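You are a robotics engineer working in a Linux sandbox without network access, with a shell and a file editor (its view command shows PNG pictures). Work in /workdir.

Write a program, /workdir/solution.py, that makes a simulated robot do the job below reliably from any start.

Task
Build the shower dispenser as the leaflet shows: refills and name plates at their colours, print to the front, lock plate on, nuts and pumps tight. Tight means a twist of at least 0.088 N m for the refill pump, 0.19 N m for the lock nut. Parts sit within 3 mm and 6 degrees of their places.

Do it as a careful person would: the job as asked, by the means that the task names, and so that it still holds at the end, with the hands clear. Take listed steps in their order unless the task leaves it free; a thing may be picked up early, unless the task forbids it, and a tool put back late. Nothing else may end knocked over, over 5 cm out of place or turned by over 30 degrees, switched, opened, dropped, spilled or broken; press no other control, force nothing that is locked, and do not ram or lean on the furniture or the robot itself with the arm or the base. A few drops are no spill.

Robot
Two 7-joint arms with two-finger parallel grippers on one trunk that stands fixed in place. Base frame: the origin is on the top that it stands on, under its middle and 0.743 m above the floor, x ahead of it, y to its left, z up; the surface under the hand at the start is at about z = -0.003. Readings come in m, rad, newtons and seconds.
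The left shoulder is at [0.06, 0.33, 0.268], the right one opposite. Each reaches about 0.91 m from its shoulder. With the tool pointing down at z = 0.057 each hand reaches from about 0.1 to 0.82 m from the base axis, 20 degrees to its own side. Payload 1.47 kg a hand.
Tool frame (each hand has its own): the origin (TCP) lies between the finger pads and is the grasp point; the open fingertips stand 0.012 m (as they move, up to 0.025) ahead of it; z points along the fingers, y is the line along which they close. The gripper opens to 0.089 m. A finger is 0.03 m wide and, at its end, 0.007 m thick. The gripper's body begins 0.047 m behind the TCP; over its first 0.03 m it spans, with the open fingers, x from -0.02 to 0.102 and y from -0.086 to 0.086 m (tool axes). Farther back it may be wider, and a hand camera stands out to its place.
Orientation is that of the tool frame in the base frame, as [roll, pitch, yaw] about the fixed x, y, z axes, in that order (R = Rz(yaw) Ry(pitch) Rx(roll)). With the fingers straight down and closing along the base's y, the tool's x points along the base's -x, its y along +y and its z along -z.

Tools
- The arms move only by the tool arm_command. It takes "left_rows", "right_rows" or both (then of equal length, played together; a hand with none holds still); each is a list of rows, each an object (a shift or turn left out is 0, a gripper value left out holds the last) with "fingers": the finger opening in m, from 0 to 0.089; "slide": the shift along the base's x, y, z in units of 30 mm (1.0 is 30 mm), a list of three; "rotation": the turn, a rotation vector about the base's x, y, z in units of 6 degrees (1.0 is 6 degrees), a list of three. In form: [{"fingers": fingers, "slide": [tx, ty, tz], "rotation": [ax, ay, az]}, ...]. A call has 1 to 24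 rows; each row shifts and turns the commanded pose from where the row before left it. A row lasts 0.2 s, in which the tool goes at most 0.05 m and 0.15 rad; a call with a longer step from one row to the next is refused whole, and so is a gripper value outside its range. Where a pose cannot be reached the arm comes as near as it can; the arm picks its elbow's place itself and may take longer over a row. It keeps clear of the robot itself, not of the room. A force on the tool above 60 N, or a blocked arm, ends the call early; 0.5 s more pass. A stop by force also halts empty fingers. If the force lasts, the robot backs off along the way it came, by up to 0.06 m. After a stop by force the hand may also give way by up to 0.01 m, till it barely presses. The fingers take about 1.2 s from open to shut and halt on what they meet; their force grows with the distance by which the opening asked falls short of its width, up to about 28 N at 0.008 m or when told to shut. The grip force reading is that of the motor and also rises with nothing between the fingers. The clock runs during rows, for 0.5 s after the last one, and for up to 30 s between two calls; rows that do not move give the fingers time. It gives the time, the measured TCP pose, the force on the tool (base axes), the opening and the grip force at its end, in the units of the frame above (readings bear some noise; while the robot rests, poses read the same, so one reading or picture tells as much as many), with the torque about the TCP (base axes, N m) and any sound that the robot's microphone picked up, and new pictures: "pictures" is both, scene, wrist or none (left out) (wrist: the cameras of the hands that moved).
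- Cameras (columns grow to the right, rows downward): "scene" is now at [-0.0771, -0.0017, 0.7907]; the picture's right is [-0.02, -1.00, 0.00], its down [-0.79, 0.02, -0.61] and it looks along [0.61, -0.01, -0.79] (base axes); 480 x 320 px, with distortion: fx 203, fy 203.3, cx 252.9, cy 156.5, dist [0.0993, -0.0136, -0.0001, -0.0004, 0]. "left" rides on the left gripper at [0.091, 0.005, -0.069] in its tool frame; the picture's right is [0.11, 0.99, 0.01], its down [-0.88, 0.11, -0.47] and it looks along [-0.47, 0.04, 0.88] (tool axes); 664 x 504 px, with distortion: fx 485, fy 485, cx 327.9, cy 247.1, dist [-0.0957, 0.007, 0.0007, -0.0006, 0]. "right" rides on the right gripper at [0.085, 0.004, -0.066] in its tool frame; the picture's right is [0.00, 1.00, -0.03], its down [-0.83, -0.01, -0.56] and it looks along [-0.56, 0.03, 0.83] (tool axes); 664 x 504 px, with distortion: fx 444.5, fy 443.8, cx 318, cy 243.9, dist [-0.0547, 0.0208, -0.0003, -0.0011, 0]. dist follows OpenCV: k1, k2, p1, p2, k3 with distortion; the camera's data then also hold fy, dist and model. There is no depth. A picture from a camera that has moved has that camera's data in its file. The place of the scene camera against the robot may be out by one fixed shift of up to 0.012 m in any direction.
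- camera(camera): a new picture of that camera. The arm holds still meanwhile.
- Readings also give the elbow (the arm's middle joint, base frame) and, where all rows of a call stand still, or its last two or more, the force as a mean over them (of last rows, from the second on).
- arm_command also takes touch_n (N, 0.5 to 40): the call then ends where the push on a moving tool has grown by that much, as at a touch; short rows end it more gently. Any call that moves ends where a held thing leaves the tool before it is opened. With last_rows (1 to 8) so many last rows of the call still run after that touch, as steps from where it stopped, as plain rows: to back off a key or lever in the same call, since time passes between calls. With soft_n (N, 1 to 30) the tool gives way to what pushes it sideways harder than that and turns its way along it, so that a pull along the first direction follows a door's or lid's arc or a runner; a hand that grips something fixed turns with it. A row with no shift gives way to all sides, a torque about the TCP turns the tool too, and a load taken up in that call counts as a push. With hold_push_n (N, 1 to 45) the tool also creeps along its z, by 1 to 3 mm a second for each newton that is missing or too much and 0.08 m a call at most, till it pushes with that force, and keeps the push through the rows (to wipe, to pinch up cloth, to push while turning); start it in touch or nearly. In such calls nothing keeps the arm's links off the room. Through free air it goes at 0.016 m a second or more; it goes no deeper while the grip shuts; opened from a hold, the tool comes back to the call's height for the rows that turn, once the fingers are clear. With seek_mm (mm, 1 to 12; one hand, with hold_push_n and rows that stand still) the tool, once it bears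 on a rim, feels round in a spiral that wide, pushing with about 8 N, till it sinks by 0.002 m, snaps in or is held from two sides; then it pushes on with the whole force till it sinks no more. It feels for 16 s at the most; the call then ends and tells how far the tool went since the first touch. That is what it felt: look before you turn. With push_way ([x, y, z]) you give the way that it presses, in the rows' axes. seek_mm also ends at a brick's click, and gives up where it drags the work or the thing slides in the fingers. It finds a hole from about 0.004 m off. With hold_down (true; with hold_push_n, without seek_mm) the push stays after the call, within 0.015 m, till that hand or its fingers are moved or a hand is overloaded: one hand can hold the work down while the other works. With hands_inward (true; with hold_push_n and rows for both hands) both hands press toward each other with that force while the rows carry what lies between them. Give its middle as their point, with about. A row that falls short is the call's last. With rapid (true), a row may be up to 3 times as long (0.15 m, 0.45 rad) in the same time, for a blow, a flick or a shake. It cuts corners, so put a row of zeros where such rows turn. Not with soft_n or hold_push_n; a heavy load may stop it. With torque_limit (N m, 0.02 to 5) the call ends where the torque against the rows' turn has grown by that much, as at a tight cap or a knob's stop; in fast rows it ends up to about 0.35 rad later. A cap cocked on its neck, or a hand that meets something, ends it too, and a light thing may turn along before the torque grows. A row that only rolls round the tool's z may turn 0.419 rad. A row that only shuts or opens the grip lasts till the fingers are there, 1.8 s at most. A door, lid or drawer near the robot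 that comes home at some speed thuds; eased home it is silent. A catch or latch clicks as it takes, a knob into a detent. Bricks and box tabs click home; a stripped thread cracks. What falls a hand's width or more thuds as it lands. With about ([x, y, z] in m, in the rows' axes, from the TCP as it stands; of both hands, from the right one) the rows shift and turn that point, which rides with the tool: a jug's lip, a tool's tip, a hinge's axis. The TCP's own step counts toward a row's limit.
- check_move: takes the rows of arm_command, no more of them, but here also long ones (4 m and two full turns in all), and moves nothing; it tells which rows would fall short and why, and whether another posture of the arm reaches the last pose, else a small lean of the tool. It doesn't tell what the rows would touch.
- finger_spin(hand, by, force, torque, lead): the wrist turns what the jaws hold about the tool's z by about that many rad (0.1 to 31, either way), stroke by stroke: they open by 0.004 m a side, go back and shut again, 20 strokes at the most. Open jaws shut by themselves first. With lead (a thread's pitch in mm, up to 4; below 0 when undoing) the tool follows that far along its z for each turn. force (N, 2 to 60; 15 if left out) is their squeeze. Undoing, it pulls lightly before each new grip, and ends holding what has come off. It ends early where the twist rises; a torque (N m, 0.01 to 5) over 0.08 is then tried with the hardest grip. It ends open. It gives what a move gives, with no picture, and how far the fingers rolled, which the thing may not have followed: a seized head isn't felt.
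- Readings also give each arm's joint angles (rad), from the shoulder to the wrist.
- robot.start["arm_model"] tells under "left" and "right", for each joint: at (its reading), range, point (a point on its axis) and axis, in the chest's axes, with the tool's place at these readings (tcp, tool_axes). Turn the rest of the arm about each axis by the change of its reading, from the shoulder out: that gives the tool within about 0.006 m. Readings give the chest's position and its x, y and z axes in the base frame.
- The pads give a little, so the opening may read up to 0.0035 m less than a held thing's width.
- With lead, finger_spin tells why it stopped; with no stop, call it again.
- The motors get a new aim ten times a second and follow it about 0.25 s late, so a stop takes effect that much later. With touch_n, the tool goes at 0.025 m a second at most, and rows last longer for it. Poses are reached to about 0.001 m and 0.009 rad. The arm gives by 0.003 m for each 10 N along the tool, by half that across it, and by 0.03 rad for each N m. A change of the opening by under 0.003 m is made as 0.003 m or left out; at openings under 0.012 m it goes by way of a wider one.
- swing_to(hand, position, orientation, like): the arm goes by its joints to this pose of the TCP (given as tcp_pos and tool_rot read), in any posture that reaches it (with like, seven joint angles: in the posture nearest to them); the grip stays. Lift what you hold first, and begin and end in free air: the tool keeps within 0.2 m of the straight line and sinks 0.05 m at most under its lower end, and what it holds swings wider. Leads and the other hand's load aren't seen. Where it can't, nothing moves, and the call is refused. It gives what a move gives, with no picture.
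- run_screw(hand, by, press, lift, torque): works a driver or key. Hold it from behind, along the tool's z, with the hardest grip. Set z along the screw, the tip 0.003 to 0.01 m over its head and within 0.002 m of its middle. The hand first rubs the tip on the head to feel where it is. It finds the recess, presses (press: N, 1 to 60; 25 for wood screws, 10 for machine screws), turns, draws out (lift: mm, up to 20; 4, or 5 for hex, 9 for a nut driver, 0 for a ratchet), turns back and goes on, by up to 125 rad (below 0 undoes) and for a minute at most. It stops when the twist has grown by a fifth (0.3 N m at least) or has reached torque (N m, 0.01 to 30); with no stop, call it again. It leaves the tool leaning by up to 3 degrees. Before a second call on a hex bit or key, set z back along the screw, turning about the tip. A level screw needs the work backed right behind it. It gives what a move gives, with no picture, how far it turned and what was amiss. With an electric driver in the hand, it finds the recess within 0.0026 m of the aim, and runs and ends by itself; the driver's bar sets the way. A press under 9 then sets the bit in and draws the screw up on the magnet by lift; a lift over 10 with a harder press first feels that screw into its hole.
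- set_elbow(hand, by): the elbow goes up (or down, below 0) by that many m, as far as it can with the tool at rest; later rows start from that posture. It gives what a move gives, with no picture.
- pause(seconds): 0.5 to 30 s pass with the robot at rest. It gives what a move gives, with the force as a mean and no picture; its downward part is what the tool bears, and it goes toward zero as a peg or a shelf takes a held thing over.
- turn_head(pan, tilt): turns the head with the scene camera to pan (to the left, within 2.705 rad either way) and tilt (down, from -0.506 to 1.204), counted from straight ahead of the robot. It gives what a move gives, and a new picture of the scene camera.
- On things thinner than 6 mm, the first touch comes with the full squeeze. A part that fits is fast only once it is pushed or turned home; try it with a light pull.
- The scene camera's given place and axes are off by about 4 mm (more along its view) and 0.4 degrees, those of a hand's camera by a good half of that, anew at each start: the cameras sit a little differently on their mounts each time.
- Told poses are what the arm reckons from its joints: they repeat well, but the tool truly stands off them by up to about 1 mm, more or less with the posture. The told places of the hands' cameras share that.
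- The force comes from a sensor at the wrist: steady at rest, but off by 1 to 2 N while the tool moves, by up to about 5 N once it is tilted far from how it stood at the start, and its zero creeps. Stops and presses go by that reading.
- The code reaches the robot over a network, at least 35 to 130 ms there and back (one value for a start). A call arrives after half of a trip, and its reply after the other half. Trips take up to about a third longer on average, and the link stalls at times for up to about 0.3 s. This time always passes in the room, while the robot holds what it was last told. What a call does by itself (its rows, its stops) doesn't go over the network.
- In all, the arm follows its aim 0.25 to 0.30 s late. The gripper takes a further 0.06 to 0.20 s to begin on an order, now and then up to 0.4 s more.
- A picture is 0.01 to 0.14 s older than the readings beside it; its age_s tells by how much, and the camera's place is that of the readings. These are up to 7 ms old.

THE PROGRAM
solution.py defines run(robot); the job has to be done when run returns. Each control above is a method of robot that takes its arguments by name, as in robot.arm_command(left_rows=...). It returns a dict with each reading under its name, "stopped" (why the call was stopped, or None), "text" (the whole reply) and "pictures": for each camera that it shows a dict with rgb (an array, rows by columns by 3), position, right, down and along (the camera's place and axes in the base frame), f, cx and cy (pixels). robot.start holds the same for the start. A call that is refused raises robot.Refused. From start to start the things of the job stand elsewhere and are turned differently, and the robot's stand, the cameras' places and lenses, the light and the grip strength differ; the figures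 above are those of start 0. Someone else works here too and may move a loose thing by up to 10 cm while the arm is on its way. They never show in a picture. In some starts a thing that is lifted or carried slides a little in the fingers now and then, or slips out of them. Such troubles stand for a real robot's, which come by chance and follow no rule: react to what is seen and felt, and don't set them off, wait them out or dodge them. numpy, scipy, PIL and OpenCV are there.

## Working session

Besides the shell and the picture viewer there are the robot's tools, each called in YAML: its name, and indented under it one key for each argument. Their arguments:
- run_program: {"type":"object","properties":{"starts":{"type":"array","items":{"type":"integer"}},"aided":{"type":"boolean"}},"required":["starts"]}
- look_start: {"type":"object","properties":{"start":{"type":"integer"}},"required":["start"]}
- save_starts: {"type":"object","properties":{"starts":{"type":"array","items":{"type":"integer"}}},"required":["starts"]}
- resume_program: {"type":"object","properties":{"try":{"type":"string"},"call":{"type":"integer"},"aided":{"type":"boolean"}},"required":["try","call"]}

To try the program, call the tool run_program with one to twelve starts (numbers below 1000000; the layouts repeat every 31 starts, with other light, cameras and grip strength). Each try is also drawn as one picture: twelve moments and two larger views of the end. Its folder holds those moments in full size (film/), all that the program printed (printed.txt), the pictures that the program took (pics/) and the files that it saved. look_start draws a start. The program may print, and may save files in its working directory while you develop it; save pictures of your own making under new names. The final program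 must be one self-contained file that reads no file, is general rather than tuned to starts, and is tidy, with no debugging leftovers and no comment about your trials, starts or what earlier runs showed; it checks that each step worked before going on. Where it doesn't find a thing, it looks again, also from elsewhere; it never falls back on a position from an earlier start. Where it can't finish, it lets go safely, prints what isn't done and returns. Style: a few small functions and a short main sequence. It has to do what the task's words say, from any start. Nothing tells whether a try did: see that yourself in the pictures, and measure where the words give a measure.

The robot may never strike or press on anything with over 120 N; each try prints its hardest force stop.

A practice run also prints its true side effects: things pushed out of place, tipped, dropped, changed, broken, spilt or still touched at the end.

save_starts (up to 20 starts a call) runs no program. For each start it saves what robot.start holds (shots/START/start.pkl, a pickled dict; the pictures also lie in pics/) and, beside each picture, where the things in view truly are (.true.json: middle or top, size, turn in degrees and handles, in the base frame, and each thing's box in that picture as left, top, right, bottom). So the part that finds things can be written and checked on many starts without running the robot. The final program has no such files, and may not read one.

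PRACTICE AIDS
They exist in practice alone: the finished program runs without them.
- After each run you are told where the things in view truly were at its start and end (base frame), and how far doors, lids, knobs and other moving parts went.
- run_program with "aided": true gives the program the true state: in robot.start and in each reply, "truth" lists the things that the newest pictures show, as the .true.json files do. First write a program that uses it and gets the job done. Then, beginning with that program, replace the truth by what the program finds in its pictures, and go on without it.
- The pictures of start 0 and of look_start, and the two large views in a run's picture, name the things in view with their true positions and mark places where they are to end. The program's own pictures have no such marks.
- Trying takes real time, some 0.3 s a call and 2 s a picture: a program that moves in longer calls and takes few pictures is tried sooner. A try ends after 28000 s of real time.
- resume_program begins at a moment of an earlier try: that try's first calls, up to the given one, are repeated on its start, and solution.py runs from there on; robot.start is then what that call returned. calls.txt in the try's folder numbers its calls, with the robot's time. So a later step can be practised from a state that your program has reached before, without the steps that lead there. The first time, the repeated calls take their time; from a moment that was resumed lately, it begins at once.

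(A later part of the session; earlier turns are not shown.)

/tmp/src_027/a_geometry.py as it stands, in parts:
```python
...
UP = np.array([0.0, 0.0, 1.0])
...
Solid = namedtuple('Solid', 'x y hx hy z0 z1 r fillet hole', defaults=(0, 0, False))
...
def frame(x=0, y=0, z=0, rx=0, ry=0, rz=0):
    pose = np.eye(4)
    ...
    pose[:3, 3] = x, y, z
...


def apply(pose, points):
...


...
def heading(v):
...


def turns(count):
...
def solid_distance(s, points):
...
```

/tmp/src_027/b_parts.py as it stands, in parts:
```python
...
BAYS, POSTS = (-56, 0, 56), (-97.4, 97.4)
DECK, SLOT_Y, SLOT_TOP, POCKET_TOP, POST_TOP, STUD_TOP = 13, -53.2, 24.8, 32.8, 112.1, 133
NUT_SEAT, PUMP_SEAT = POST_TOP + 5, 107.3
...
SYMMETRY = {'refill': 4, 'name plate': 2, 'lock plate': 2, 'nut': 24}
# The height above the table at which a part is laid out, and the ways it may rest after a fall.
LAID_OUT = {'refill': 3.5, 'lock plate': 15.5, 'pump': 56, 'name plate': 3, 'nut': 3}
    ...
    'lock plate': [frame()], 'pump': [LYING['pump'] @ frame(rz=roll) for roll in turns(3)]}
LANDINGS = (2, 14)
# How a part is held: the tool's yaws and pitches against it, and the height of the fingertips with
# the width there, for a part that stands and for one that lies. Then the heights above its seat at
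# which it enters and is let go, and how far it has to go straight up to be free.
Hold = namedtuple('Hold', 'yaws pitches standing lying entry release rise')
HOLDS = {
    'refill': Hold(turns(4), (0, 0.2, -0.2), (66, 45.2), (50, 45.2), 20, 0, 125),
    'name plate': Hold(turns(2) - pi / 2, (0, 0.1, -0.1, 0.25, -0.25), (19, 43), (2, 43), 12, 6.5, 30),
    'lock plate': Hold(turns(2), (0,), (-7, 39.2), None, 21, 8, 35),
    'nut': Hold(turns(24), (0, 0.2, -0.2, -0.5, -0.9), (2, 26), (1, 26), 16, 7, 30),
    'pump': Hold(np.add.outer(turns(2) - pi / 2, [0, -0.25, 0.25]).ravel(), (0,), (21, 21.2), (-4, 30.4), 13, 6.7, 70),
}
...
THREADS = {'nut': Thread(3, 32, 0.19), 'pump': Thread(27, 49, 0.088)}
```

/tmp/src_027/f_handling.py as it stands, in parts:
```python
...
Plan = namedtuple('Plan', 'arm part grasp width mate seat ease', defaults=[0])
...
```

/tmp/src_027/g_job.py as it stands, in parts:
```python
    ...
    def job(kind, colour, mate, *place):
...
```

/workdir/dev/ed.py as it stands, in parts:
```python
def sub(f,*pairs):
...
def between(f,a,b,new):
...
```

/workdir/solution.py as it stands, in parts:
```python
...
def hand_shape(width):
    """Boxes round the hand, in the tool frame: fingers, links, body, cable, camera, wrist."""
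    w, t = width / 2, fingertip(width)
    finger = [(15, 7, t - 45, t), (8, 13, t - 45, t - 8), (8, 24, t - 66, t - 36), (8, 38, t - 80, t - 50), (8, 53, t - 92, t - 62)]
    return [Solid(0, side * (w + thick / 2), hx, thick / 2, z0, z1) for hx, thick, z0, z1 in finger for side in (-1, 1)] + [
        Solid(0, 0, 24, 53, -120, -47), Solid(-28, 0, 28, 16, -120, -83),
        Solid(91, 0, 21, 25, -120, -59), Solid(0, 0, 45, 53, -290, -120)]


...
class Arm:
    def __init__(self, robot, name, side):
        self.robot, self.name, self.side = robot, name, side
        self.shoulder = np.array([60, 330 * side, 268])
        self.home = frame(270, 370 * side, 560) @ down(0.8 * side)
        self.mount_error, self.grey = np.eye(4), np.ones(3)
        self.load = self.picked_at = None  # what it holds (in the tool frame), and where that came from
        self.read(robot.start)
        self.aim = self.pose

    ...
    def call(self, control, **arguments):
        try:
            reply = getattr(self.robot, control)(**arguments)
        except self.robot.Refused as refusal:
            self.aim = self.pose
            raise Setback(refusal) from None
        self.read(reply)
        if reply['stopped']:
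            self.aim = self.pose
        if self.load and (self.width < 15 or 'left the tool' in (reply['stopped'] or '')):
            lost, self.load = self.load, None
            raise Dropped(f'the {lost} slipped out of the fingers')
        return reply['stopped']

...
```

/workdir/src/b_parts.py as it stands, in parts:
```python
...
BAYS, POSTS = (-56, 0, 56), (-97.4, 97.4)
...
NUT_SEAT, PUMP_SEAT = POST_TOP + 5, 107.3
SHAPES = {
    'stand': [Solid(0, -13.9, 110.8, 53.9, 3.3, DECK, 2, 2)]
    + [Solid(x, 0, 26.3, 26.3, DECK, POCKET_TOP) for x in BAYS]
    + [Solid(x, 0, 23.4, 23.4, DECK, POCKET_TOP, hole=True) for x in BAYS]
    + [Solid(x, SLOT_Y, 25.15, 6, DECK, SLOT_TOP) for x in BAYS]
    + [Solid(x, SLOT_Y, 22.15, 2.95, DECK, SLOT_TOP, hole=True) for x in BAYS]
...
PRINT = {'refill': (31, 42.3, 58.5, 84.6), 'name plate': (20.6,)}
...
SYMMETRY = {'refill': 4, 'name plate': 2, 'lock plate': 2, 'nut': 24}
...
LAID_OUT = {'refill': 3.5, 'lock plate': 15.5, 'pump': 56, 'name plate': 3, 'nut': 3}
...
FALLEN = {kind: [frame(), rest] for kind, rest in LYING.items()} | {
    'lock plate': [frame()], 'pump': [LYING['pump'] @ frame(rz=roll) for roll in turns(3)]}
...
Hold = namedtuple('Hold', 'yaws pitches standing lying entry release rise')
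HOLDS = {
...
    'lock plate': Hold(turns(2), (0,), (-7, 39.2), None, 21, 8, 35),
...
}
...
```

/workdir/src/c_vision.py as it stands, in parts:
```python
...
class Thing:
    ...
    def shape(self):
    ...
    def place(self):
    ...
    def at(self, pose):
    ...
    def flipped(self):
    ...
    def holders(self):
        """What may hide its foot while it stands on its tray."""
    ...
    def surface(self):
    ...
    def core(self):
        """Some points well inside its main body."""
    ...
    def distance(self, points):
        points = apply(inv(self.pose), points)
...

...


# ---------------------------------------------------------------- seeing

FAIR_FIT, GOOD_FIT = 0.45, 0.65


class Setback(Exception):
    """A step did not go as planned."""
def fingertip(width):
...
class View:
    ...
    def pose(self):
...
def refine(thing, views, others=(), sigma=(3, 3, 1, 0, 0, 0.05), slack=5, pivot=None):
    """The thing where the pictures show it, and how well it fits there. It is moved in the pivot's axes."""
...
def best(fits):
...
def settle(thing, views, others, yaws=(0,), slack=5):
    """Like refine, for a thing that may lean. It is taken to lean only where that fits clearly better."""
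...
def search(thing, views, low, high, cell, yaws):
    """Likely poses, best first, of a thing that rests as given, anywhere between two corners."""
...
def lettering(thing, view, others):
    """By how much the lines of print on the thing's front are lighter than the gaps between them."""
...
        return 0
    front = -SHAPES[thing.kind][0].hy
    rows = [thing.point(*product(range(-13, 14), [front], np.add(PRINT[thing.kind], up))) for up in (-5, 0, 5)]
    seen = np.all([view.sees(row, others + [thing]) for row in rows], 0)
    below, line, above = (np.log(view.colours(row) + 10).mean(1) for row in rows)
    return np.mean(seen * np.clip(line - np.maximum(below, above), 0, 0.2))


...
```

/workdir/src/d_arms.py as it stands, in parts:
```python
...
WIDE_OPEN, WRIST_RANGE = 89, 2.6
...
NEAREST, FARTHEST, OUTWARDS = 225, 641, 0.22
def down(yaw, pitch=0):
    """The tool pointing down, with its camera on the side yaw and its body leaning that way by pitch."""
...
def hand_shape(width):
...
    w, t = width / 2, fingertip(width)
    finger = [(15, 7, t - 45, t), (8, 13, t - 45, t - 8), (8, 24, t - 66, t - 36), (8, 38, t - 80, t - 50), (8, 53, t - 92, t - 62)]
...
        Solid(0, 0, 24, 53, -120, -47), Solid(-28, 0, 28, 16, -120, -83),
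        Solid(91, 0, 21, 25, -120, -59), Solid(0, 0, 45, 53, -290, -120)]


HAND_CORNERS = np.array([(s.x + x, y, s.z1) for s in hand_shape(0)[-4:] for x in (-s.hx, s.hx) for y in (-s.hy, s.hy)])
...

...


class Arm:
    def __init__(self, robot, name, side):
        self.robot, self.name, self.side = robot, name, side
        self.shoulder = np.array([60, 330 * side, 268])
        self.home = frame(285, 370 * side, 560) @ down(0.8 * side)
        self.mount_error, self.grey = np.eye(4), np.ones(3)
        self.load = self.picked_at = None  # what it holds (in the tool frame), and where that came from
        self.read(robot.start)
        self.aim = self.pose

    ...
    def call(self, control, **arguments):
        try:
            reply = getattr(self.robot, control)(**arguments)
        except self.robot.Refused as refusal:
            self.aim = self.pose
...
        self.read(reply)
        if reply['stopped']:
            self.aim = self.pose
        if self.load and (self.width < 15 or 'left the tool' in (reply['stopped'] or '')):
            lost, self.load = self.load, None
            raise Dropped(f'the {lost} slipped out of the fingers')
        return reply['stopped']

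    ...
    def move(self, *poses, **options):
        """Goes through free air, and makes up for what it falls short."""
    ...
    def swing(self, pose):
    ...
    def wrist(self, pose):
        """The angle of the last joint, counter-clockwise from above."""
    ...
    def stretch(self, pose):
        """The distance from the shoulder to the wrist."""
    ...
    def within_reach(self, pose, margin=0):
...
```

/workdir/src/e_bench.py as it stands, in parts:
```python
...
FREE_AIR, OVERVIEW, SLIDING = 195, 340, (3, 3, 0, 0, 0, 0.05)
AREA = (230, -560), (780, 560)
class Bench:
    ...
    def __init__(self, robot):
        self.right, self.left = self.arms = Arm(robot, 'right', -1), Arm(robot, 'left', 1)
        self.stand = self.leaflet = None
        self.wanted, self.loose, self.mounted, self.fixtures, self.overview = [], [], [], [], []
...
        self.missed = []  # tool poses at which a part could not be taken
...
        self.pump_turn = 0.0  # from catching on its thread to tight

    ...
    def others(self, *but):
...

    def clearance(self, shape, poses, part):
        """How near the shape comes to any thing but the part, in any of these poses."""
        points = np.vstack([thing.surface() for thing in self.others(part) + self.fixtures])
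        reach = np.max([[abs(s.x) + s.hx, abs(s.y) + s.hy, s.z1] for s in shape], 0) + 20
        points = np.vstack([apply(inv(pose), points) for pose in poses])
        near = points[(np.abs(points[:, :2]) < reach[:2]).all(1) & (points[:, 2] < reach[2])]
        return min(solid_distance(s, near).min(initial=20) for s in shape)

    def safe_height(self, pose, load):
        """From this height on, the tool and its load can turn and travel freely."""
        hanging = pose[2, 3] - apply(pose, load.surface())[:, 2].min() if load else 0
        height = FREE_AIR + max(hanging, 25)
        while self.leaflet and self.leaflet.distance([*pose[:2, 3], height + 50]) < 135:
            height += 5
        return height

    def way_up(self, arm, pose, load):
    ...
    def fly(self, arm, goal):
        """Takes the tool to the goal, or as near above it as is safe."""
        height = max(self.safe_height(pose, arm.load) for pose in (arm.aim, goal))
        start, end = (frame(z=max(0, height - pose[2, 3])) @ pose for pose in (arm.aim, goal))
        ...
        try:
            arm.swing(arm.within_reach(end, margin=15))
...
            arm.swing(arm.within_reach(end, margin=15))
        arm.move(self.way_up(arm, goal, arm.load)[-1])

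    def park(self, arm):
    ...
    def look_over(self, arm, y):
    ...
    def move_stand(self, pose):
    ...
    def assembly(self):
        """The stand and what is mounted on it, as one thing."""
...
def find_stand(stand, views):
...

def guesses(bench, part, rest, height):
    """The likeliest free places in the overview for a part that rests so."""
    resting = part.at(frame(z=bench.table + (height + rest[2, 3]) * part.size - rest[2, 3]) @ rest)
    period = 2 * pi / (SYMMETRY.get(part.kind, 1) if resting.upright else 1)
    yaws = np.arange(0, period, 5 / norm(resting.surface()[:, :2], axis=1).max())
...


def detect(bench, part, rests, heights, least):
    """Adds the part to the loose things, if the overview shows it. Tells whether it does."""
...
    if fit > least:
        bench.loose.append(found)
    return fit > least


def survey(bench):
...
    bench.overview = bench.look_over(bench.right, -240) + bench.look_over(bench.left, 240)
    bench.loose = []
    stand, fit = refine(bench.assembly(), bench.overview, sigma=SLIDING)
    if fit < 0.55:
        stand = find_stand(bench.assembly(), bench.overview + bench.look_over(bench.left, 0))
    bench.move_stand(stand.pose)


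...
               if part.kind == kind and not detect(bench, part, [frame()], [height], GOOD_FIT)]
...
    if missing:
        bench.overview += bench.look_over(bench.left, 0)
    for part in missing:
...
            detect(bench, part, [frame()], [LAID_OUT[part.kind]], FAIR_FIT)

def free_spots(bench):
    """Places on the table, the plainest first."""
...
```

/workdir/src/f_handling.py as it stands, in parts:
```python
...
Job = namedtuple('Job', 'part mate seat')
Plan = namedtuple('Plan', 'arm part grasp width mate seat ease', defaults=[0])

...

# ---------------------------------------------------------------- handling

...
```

```bash
cd /workdir && diff -rq src /tmp/src_027; PYTHONPATH=dev python3 -B - <<'E'
from ed import *
sub('b_parts.py',
"= 13, -53.2, 24.8, 32.8","= 13, -53.6, 25.3, 32.8",
"LANDINGS = (2, 14)\n",
"LANDINGS = {'refill': (2, DECK, POCKET_TOP), 'name plate': (2, DECK, SLOT_TOP + 3), 'lock plate': (2, DECK, STUD_TOP - 2),\n"
"            'nut': (2, DECK, NUT_SEAT), 'pump': (2, DECK)}\n",
"# The height above the table at which a part is laid out, and the ways it may rest after a fall.",
"# The height above the table at which a part is laid out; the ways and the heights at which it may rest after a fall.",
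"""# How a part is held: the tool's yaws and pitches against it, and the height of the fingertips with
# the width there, for a part that stands and for one that lies. Then the heights above its seat at
# which it enters and is let go, and how far it has to go straight up to be free.""",
"""# How a part is held: the tool's yaws and pitches against it; the height of the fingertips and the
# width there while it stands; the same, and the gap under the fingers, while it lies; the heights
# above its seat at which it enters and is let go; and how far it has to go straight up to be free.""",
"(50, 45.2), 20","(50, 45.2, 12.5), 20",
"(2, 43), 12, 6.5","(2, 43, 0.7), 12.5, 6.5",
"(1, 26), 16","(1, 26, 0.7), 16",
"(-4, 30.4), 13","(-4, 30.4, 0.7), 13")

sub('c_vision.py',
'''        points = apply(inv(self.pose), points)
        return np.min([solid_distance(s, points) for s in self.shape if not s.hole], 0)
''','''        points = apply(inv(self.pose), points)
        outside = np.min([solid_distance(s, points) for s in self.shape if not s.hole], 0)
        return np.max([outside] + [-solid_distance(s, points) for s in self.shape if s.hole], 0)

    def overlaps(self, others):
        inside = 0.6 * self.surface() + 0.4 * self.core().mean(0)
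        return any(other.distance(inside).min() < -1 for other in others)
''',
'''    front = -SHAPES[thing.kind][0].hy
''','''    if thing.kind not in PRINT:
        return 0
    front = -SHAPES[thing.kind][0].hy
''')

sub('d_arms.py',
'''    """Boxes round the hand, in the tool frame: fingers, links, body, cable, camera, wrist."""''',
'''    """Boxes round the hand, in the tool frame: the fingers and links with what is between them, body, cable, camera, wrist."""''',
'''    return [Solid(0, side * (w + thick / 2), hx, thick / 2, z0, z1) for hx, thick, z0, z1 in finger for side in (-1, 1)] + [''',
'''    return [Solid(0, 0, hx, w + thick, z0, z1) for hx, thick, z0, z1 in finger] + [''',
'''class Arm:''','''class NoWay(Setback):
    """The robot has refused a move."""


class Arm:''',
"raise Setback(refusal) from None","raise NoWay(refusal) from None",
"self.home = frame(270, 370 * side, 560)","self.home = frame(285, 370 * side, 560)")

sub('e_bench.py',
'''        self.missed = []  # tool poses at which a part could not be taken
''','''        self.in_doubt = False  # whether things may have changed unseen
        self.missed = []  # tool poses at which a part could not be taken
        self.mirages = []  # places at which a closer look showed no part
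''',
'''        arm.swing(arm.within_reach(end, margin=15))
''','''        try:
            arm.swing(arm.within_reach(end, margin=15))
        except NoWay:
            arm.swing(arm.home)
            arm.swing(arm.within_reach(end, margin=15))
''')
between('e_bench.py','def guesses(','def free_spots','''def guesses(bench, part, rest, height):
    """The likeliest free places in the overview for a part that rests so."""
    resting = part.at(frame(z=bench.table + (height + rest[2, 3]) * part.size - rest[2, 3]) @ rest)
    period = 2 * pi / (SYMMETRY.get(part.kind, 1) if resting.upright else 1)
    yaws = np.arange(0, period, 5 / norm(resting.surface()[:, :2], axis=1).max())
    on_stand = height > DECK and height != LAID_OUT[part.kind]
    found = search(resting, bench.overview, *(bench.stand.place + [[-140], [140]] if on_stand else AREA), 2, yaws)
    return islice((guess for guess in islice(found, 40) if not guess.overlaps(bench.others())), 6)


def detect(bench, part, rests, heights, least):
    """Adds the part to the loose things, if the overview shows it. Tells whether it does."""
    fits = [settle(guess, bench.overview, bench.others() + guess.holders())
            for rest, height in product(rests, heights) for guess in guesses(bench, part, rest, height)]
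    found, fit = best((seen, fit - 0.1 * sum(norm(seen.place - place) < 15 for place in bench.mirages))
                      for seen, fit in fits if not seen.overlaps(bench.others()))
    if fit > least:
        bench.loose.append(found)
    return fit > least


def survey(bench):
    """Looks over the whole table, and finds the stand again."""
    bench.overview = bench.look_over(bench.right, -240) + bench.look_over(bench.left, 240)
    bench.loose = []
    stand, fit = refine(bench.assembly(), bench.overview, sigma=SLIDING)
    if fit < 0.55:
        stand = find_stand(bench.assembly(), bench.overview + bench.look_over(bench.left, 0))
    bench.move_stand(stand.pose)


def find_parts(bench, parts):
    """Finds the parts in the overview; those that are not as they were laid out, from more sides and in any position."""
    missing = [part for kind, height in LAID_OUT.items() for part in parts
               if part.kind == kind and not detect(bench, part, [frame()], [height], GOOD_FIT)]
    bench.fixtures = bench.fixtures or [holder for part in bench.loose for holder in part.holders()]
    if missing:
        bench.overview += bench.look_over(bench.left, 0)
    for part in missing:
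        if not detect(bench, part, FALLEN[part.kind], LANDINGS[part.kind], 0.55):
            detect(bench, part, [frame()], [LAID_OUT[part.kind]], FAIR_FIT)


''')
E
```

```text
(no output)
```

```bash
cd /workdir && PYTHONPATH=dev python3 -B - <<'E'
from ed import *
sub('d_arms.py',
'''the fingers and links with what is between them, body,''','''fingers, links, body,''',
'''    return [Solid(0, 0, hx, w + thick, z0, z1) for hx, thick, z0, z1 in finger] + [''',
'''    return [Solid(0, side * (w + thick / 2), hx, thick / 2, z0, z1) for hx, thick, z0, z1 in finger for side in (-1, 1)] + [''')
between('e_bench.py','    def clearance(','    def safe_height','')
sub('c_vision.py','''

# ---------------------------------------------------------------- seeing
''','''

def clearance(shape, poses, things):
    """How near the shape comes to any of the things, in any of these poses (20 at most)."""
    points = np.vstack([np.empty((0, 3))] + [thing.surface() for thing in things])
    reach = np.max([[abs(s.x) + s.hx, abs(s.y) + s.hy, s.z1] for s in shape], 0) + 20
    points = np.vstack([apply(inv(pose), points) for pose in poses])
    near = points[(np.abs(points[:, :2]) < reach[:2]).all(1) & (points[:, 2] < reach[2])]
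    return min(solid_distance(s, near).min(initial=20) for s in shape)


# ---------------------------------------------------------------- seeing
''')
between('f_handling.py',"Plan = namedtuple",'# ---------------------------------------------------------------- handling','''Plan = namedtuple('Plan', 'arm part grasp width ease mate seat', defaults=(0, None, None))


def grasp_at(lowest, width, yaw, pitch=0):
    """The grasp whose fingertips come down to that height of the part."""
    return frame(z=lowest + 15 * abs(np.sin(pitch))) @ down(yaw, pitch) @ frame(z=-fingertip(width))


def side_up(part):
    """The side of a lying part that faces up."""
    side = heading(part.pose[2])
    return np.round(side / (pi / 2)) * pi / 2 if part.kind in PRINT else side


def standing_hold(bench, part):
    tips, width = np.multiply(HOLDS[part.kind].standing, part.size)
    return max(tips, min(0.7, bench.table + 5 - part.place[2])), width


def slanted_grasps(part, sides):
    """Grasps that serve both while the part stands and while it lies with one of these sides up."""
    tips, width, gap = np.multiply(HOLDS[part.kind].lying, part.size)
    for side, (yaw, pitch) in product(sides, ((0, 0.6), (pi, 0.6 - pi / 2), (0, pi / 2), (pi, -pi / 2))):
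        depth = min(12, part.shape[0].hy - 15 * np.cos(pitch) - gap)
        yield frame(rz=side) @ frame(x=-depth) @ grasp_at(tips, width, yaw, pitch), width


def grasps(bench, part):
    """The grasps for a part as it rests now, each with the part's width there."""
    hold = HOLDS[part.kind]
    if part.upright:
        tips, width = standing_hold(bench, part)
        return [(grasp_at(tips, width, yaw, pitch), width) for yaw, pitch in product(hold.yaws, hold.pitches)]
    if part.flipped().upright:
        flip = inv(part.pose) @ part.flipped().pose
        return [(flip @ grasp, width) for grasp, width in slanted_grasps(part, hold.yaws)]
    return list(slanted_grasps(part, [side_up(part)]))


def makeshift_grasps(bench, part):
    """Grasps that only serve to put the part elsewhere: off its middle, aslant, or end to end."""
    hold, body = HOLDS[part.kind], part.shape[0]
    if part.flipped().upright or part.kind == 'pump':
        return list(slanted_grasps(part, turns(12))) if part.upright else []
    if part.upright:
        ground, (tips, width) = frame(), standing_hold(bench, part)
        spans = [(yaw, width, body.hx + body.hy - width / 2) for yaw in hold.yaws]
    else:
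        ground = frame(rz=side_up(part)) @ frame(-body.hy, 0, body.z1 / 2, ry=pi / 2)
        _, width, tips = np.multiply(hold.lying, part.size)
        spans = [(yaw, width, body.z1 / 2) for yaw in (0, pi)]
        spans += [(yaw, body.z1, body.hx - body.r) for yaw in (-pi / 2, pi / 2) if body.z1 < WIDE_OPEN]
    return [(ground @ frame(rz=yaw) @ frame(x=shift * length) @ grasp_at(tips, width, 0, pitch), width)
            for (yaw, width, length), shift, pitch in product(spans, (0, -0.65, 0.65), (0, -0.3, 0.3, -0.6))]


def jaw_room(bench, plan, pose):
    """How much room the hand has round the part at that pose, and with which opening."""
    way = bench.way_up(plan.arm, pose @ plan.grasp, plan.part.at(inv(plan.grasp)))
    options = [(-np.inf, 0)]
    for play in (12, 5, 2.2):
        if play > max(options)[0]:
            gap = clearance(hand_shape(plan.width + 2 * play), way, bench.others(plan.part) + bench.fixtures)
            options.append((min(play, gap), plan.width + 2 * play))
    return max(options)


def ease(bench, plan, pose):
    """How well the arm can hold the part at that pose."""
    arm, tool = plan.arm, pose @ plan.grasp
    if (tool[2, 2] > -0.45 or abs(tool[2, 1]) > 0.5 or apply(tool, HAND_CORNERS)[:, 2].min() < bench.table + 10
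            or arm.stretch(frame(z=HOLDS[plan.part.kind].rise) @ tool) > FARTHEST):
        return -np.inf
    room = jaw_room(bench, plan, pose)[0]
    strain = 15 * max(0, abs(arm.wrist(tool)) - WRIST_RANGE) + 10 * norm(tool[:2, 2]) + (arm.stretch(tool) / 450) ** 4
    return room - strain if room > 1.5 else -np.inf


def comes_alone(bench, plan):
    """Whether no other loose thing gets between the jaws or hangs over the part."""
    neighbours = [thing for thing in bench.loose if thing is not plan.part]
    way = [frame(z=z) @ plan.part.pose for z in range(0, 100, 5)]
    return (clearance(hand_shape(0), [pose @ plan.grasp for pose in way[::5]], neighbours + bench.fixtures) > 1
            and clearance(plan.part.shape[:1], way[4:], neighbours) > -1)


def ways_to_take(bench, part, options, arms):
    """Plans to take the part where it is, the easiest first."""
    def rated(plan):
        tool = part.pose @ plan.grasp
        misses = sum(norm((tool - miss) @ [0, 0, 24, 1]) < 6 and abs(tool[:, 1] @ miss[:, 1]) > 0.9 for miss in bench.missed)
        lever = norm((apply(tool, 24 * UP) - part.core().mean(0))[:2])
        return plan._replace(ease=ease(bench, plan, part.pose) - 12 * misses - 0.1 * lever if misses < 2 else -np.inf)

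    plans = sorted((rated(Plan(arm, part, *option)) for arm, option in product(arms, options)), key=lambda plan: -plan.ease)
    return (plan for plan in plans if plan.ease > -np.inf and comes_alone(bench, plan))


def easiest(plans):
    return max((plan for plan in plans if plan.ease > -np.inf), key=lambda plan: plan.ease, default=None)


def choose(bench, takes, mate, seats):
    """The easiest way from one of the takes to one of the seats, if there is any."""
    known = {}

    def rated(plan, seat):
        key = plan.arm, *np.round(seat @ plan.grasp, 2).flat
        if key not in known:
            known[key] = ease(bench, plan, mate.pose @ seat)
        from_behind = plan.part.kind == 'name plate' and plan.grasp[1, 0] > 0.9
        return plan._replace(mate=mate, seat=seat, ease=plan.ease + known[key] - 8 * from_behind)

    return easiest(rated(plan, seat) for plan, seat in product(takes, seats))


def arms_for(bench, job):
    """The arms that may do the job: to turn a part, an arm has to reach it from straight above."""
    above = job.mate.pose @ job.seat @ grasp_at(*HOLDS[job.part.kind].standing, 0)
    near, far = sorted(bench.arms, key=lambda arm: arm.stretch(above))
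    return [near] if job.part.kind in THREADS and far.stretch(above) > FARTHEST else [near, far]


def releases(bench, job):
    """The poses against its mate in which a part may be let go."""
    kind = job.part.kind
    yaws = [bench.pump_turn] if kind == 'pump' else [0] if kind in PRINT else turns(SYMMETRY[kind])
    return [job.seat @ frame(z=HOLDS[kind].release * job.part.size, rz=yaw) for yaw in yaws]


def to_seat(bench, parts, job):
    takes = [plan for part in parts if part.upright
             for plan in ways_to_take(bench, part, grasps(bench, part), arms_for(bench, job))]
    return choose(bench, takes, job.mate, releases(bench, job))


def best_takes(bench, part):
    takes = list(islice(ways_to_take(bench, part, grasps(bench, part) + makeshift_grasps(bench, part), bench.arms), 60))
    return [plan for plan in takes if plan.ease > takes[0].ease - 16]


def to_spot(bench, takes, spot, rests, onward):
    """A way to rest the part on a spot of the table such that there is a way onward."""
    plans, part = [], takes[0].part
    for stance in (frame(rz=yaw) @ rest for yaw, rest in product(turns(8), rests)):
        resting = part.at(spot.pose @ stance)
        if (clearance(part.shape, [resting.pose], bench.others() + bench.fixtures) > 15
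                and (plan := choose(bench, takes, spot, [stance])) and (then := onward(resting))):
            plans.append(plan._replace(ease=plan.ease + then.ease))
    return easiest(plans)


def choose_relay(bench, part, job):
    """The next move with a part that cannot go straight to its seat: onto its feet, or else to where there is room for that."""
    def to_feet(takes, spot):
        if part.kind == 'pump':
            return choose(bench, takes, job.mate, [job.seat @ frame(z=12, rz=yaw) for yaw in turns(12)])
        return takes and to_spot(bench, takes, spot, [frame()], lambda standing: to_seat(bench, [standing], job))

    def to_room(takes, spot):
        return to_spot(bench, takes, spot, ways_to_lie(part), lambda laid: to_feet(best_takes(bench, laid), spot))

    if takes := best_takes(bench, part):
        return next(filter(None, (way(takes, spot) for spot, way in product(free_spots(bench), (to_feet, to_room)))), None)


''')
E
sed -n '/^def free_spots/,$p' src/e_bench.py
```

```text
def free_spots(bench):
    """Places on the table, the plainest first."""
    grid = np.moveaxis(np.mgrid[320:680:4, -360:360:4, 0:1][..., 0], 0, -1) + UP * bench.table
    edges = np.abs(consensus(bench.overview, grid, lambda view, at: edge_direction(view.colours(at))))
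    clutter = cv2.blur(edges ** 2, (19, 19))[9:-9:6, 9:-9:6].ravel()
    return grid[9:-9:6, 9:-9:6].reshape(-1, 3)[clutter.argsort()[:40]]
```

```bash
cd /workdir && wc -l src/*.py && cat src/a_geometry.py src/b_parts.py
```

```text
  140 src/a_geometry.py
   55 src/b_parts.py
  310 src/c_vision.py
  127 src/d_arms.py
  181 src/e_bench.py
  368 src/f_handling.py
  122 src/g_job.py
 1303 total
"""Builds the shower dispenser: refills, name plates, lock plate, nuts, pumps.

Lengths are in mm and poses are 4x4 matrices in the base frame. A part's own
frame has z up and its front towards -y.
"""
from collections import namedtuple
from contextlib import suppress
from dataclasses import dataclass, replace
from itertools import islice, permutations, product

import cv2
import numpy as np
from numpy import pi
from numpy.linalg import inv, norm
from scipy.spatial.transform import Rotation

# ---------------------------------------------------------------- geometry

UP = np.array([0.0, 0.0, 1.0])

# An upright prism: middle, half sizes, height range, corner radius, rim radius.
Solid = namedtuple('Solid', 'x y hx hy z0 z1 r fillet hole', defaults=(0, 0, False))


def rod(x, r, z0, z1, fillet=0, hole=False):
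    return Solid(x, 0, r, r, z0, z1, r, fillet, hole)


def frame(x=0, y=0, z=0, rx=0, ry=0, rz=0):
    pose = np.eye(4)
    pose[:3, :3] = cv2.Rodrigues(np.array([rx, ry, rz], float))[0]
    pose[:3, 3] = x, y, z
    return pose


def apply(pose, points):
    return np.asarray(points) @ pose[:3, :3].T + pose[:3, 3]


def unit(v):
    return v / np.maximum(norm(v, axis=-1, keepdims=True), 1e-12)


def wrap(angle):
    return (angle + pi) % (2 * pi) - pi


def heading(v):
    return np.arctan2(v[1], v[0])


def turns(count):
    return np.arange(count) * 2 * pi / count


def turn_between(a, b):
    return Rotation.from_matrix(b[:3, :3] @ a[:3, :3].T).as_rotvec()


def solid_distance(s, points):
    a = np.abs(points[..., 0] - s.x) - (s.hx - s.r)
    b = np.abs(points[..., 1] - s.y) - (s.hy - s.r)
    side = np.hypot(np.maximum(a, 0), np.maximum(b, 0)) + np.minimum(np.maximum(a, b), 0) - s.r
    end = np.maximum(s.z0 - points[..., 2], points[..., 2] - s.z1)
    return np.hypot(np.maximum(side, 0), np.maximum(end, 0)) + np.minimum(np.maximum(side, end), 0)


def hidden(shape, points, eye):
    """Which of the points the shape hides from the eye."""
    result = np.zeros(len(points), bool)
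    rays = eye - points + 1e-6
    for s in shape:
        if not s.hole:
            box = np.array([[s.x - s.hx, s.y - s.hy, s.z0], [s.x + s.hx, s.y + s.hy, s.z1]])
            cuts = (box[:, None] - points) / rays
            enter, leave = np.maximum(cuts.min(0).max(1), 0), np.minimum(cuts.max(0).min(1), 1)
            k = np.flatnonzero(enter < leave)
            inside = points[k] + rays[k] * np.linspace(enter[k], leave[k], 7)[1:-1, :, None]
            result[k] |= (solid_distance(s, inside) < -0.2 - 0.45 * s.fillet).any(0)
    return result


CORNERS = np.array([[1, 1, 0], [-1, 1, 0], [-1, -1, 0], [1, -1, 0]])


def spread(length, gap):
    count = int(np.ceil(length / gap))
    return (np.arange(count) + 0.5) / max(count, 1)


def ring(s, gap):
    """All round a solid: the middle of the nearest corner's arc, and the way out from there."""
    corners = CORNERS * [s.hx - s.r, s.hy - s.r, 0] + [s.x, s.y, 0]
    steps = []
    for q, (a, b) in enumerate(zip(corners, np.roll(corners, -1, 0))):
        steps += [(a, q + t) for t in spread(s.r * 2, gap)]
        steps += [(a + (b - a) * t, q + 1) for t in spread(norm(b - a), gap)]
    core, quarter = map(np.array, zip(*steps))
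    return core, np.stack([np.cos(quarter * pi / 2), np.sin(quarter * pi / 2), 0 * quarter], 1)


def surface(s):
    """Points all over a solid."""
    core, out = ring(s, 3)
    rim, middle = core + out * s.r, np.array([s.x, s.y, 0])
    walls = [rim + UP * z for z in np.linspace(s.z0, s.z1, 2 + int((s.z1 - s.z0) / 12))]
    return np.vstack(walls + [middle + (rim - middle)[::3] * t + UP * s.z1 for t in spread(s.hy, 15)])


def rim_edges(s, eye, gap):
    """Points and tangents of a solid's upper and lower rim as the eye sees them."""
    core, out = ring(s, gap)
    along = np.cross(UP, out)
    for z, up in ((s.z1, 1), (s.z0, -1))[:1 if s.hole else 2]:
        points = core + out * (s.r - s.fillet) + UP * (z - up * s.fillet)
        normal = unit(np.cross(along, points - eye))
        normal *= np.sign(np.sum(normal * (out + up * UP), 1))[:, None]
        keep = (s.fillet < 1.5) | (normal[:, 2] * up > -0.1) & (np.sum(normal * out, 1) > -0.1)
        yield (points + normal * s.fillet)[keep], along[keep]


def side_edges(s, eye, gap):
    """Points and tangents of a solid's upright edges as the eye sees them."""
    height = s.z1 - s.z0 - 2 * s.fillet
    line = np.outer(s.z0 + s.fillet + height * spread(height, gap), UP)
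    for corner in CORNERS:
        core = corner * [s.hx - s.r, s.hy - s.r, 0] + [s.x, s.y, 0]
        side = unit(np.cross(UP, core - eye))
        side *= np.sign(side @ corner)
        if not s.hole and (s.r < 1.5 or (side * corner >= 0).all()):
            yield line + core + side * s.r, 0 * line + UP


def outline(shape, eye, gap, edges=(rim_edges, side_edges)):
    pieces = [piece for s in shape for kind in edges for piece in kind(s, eye, gap)]
    points, tangents = map(np.vstack, zip(*pieces))
    seen = ~hidden(shape, points, eye)
    return points[seen], tangents[seen]


# ---------------------------------------------------------------- the parts, at nominal size

BAYS, POSTS = (-56, 0, 56), (-97.4, 97.4)
DECK, SLOT_Y, SLOT_TOP, POCKET_TOP, POST_TOP, STUD_TOP = 13, -53.6, 25.3, 32.8, 112.1, 133
NUT_SEAT, PUMP_SEAT = POST_TOP + 5, 107.3
SHAPES = {
    'stand': [Solid(0, -13.9, 110.8, 53.9, 3.3, DECK, 2, 2)]
    + [Solid(x, 0, 26.3, 26.3, DECK, POCKET_TOP) for x in BAYS]
    + [Solid(x, 0, 23.4, 23.4, DECK, POCKET_TOP, hole=True) for x in BAYS]
    + [Solid(x, SLOT_Y, 25.15, 6, DECK, SLOT_TOP) for x in BAYS]
    + [Solid(x, SLOT_Y, 22.15, 2.95, DECK, SLOT_TOP, hole=True) for x in BAYS]
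    + [rod(x, 6.73, DECK, POST_TOP) for x in POSTS]
    + [rod(x, 3.95, POST_TOP, STUD_TOP, 1) for x in POSTS],
    'refill': [Solid(0, 0, 22.6, 22.6, 0, 98.3, 5.5, 5.5), rod(0, 11.7, 98.3, 117.1),
               rod(0, 7.6, 50, 117.1, hole=True)],
    'name plate': [Solid(0, 0, 21.4, 2.2, 0, 30.9, 0.3, 0.3)],
    'lock plate': [Solid(0, 0, 110.4, 19.6, 0, 4.7)]
    + [rod(x, 13.15, 0, 4.7, hole=True) for x in BAYS]
    + [rod(x, 4.25, 0, 4.7, hole=True) for x in POSTS],
    'nut': [rod(0, 12.7, 0, 14.4), rod(0, 4.6, 0, 14.4, hole=True)],
    'pump': [rod(0, 15.2, 0, 16.6, 0.7), rod(0, 10.6, 30.3, 39.8, 0.5), rod(0, 3.9, 16.6, 30.3),
             rod(0, 2.5, -50, 0), Solid(0, -13.6, 2.7, 9.7, 32.7, 38.5, 2.6, 2.6)],
    'name plate holder': [Solid(0, 0, 26, 6, -2, 11)],
    'pump holder': [rod(0, 10.8, -54, -1)],
    'leaflet': [Solid(0, 146, 210, 146, 0, 3)],
}
SURFACES = {kind: np.vstack([surface(s) for s in shape if not s.hole]) for kind, shape in SHAPES.items()}
# Hue, its tolerance, and the least saturation.
COLOURS = {'orange': (24, 13, 0.45), 'purple': (276, 35, 0.22), 'teal': (179, 24, 0.28), 'brass': (40, 13, 0.4)}
TAGS = ('orange', 'purple', 'teal')
# The heights of the lines of print on a part's front.
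PRINT = {'refill': (31, 42.3, 58.5, 84.6), 'name plate': (20.6,)}
# How often a shape repeats in a full turn.
SYMMETRY = {'refill': 4, 'name plate': 2, 'lock plate': 2, 'nut': 24}
# The height above the table at which a part is laid out; the ways and the heights at which it may rest after a fall.
LAID_OUT = {'refill': 3.5, 'lock plate': 15.5, 'pump': 56, 'name plate': 3, 'nut': 3}
LYING = {kind: frame(z=SHAPES[kind][0].hy, rx=-pi / 2) for kind in ('refill', 'pump', 'name plate', 'nut')}
FALLEN = {kind: [frame(), rest] for kind, rest in LYING.items()} | {
    'lock plate': [frame()], 'pump': [LYING['pump'] @ frame(rz=roll) for roll in turns(3)]}
LANDINGS = {'refill': (2, DECK, POCKET_TOP), 'name plate': (2, DECK, SLOT_TOP + 3), 'lock plate': (2, DECK, STUD_TOP - 2),
            'nut': (2, DECK, NUT_SEAT), 'pump': (2, DECK)}
# How a part is held: the tool's yaws and pitches against it; the height of the fingertips and the
# width there while it stands; the same, and the gap under the fingers, while it lies; the heights
# above its seat at which it enters and is let go; and how far it has to go straight up to be free.
Hold = namedtuple('Hold', 'yaws pitches standing lying entry release rise')
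HOLDS = {
    'refill': Hold(turns(4), (0, 0.2, -0.2), (66, 45.2), (50, 45.2, 12.5), 20, 0, 125),
    'name plate': Hold(turns(2) - pi / 2, (0, 0.1, -0.1, 0.25, -0.25), (19, 43), (2, 43, 0.7), 12.5, 6.5, 30),
    'lock plate': Hold(turns(2), (0,), (-7, 39.2), None, 21, 8, 35),
    'nut': Hold(turns(24), (0, 0.2, -0.2, -0.5, -0.9), (2, 26), (1, 26, 0.7), 16, 7, 30),
    'pump': Hold(np.add.outer(turns(2) - pi / 2, [0, -0.25, 0.25]).ravel(), (0,), (21, 21.2), (-4, 30.4, 0.7), 13, 6.7, 70),
}
# For turning a part: the height of the fingertips, the opening that clears it all round, and the twist (N m) that is tight.
Thread = namedtuple('Thread', 'tips opening twist')
THREADS = {'nut': Thread(3, 32, 0.19), 'pump': Thread(27, 49, 0.088)}
```

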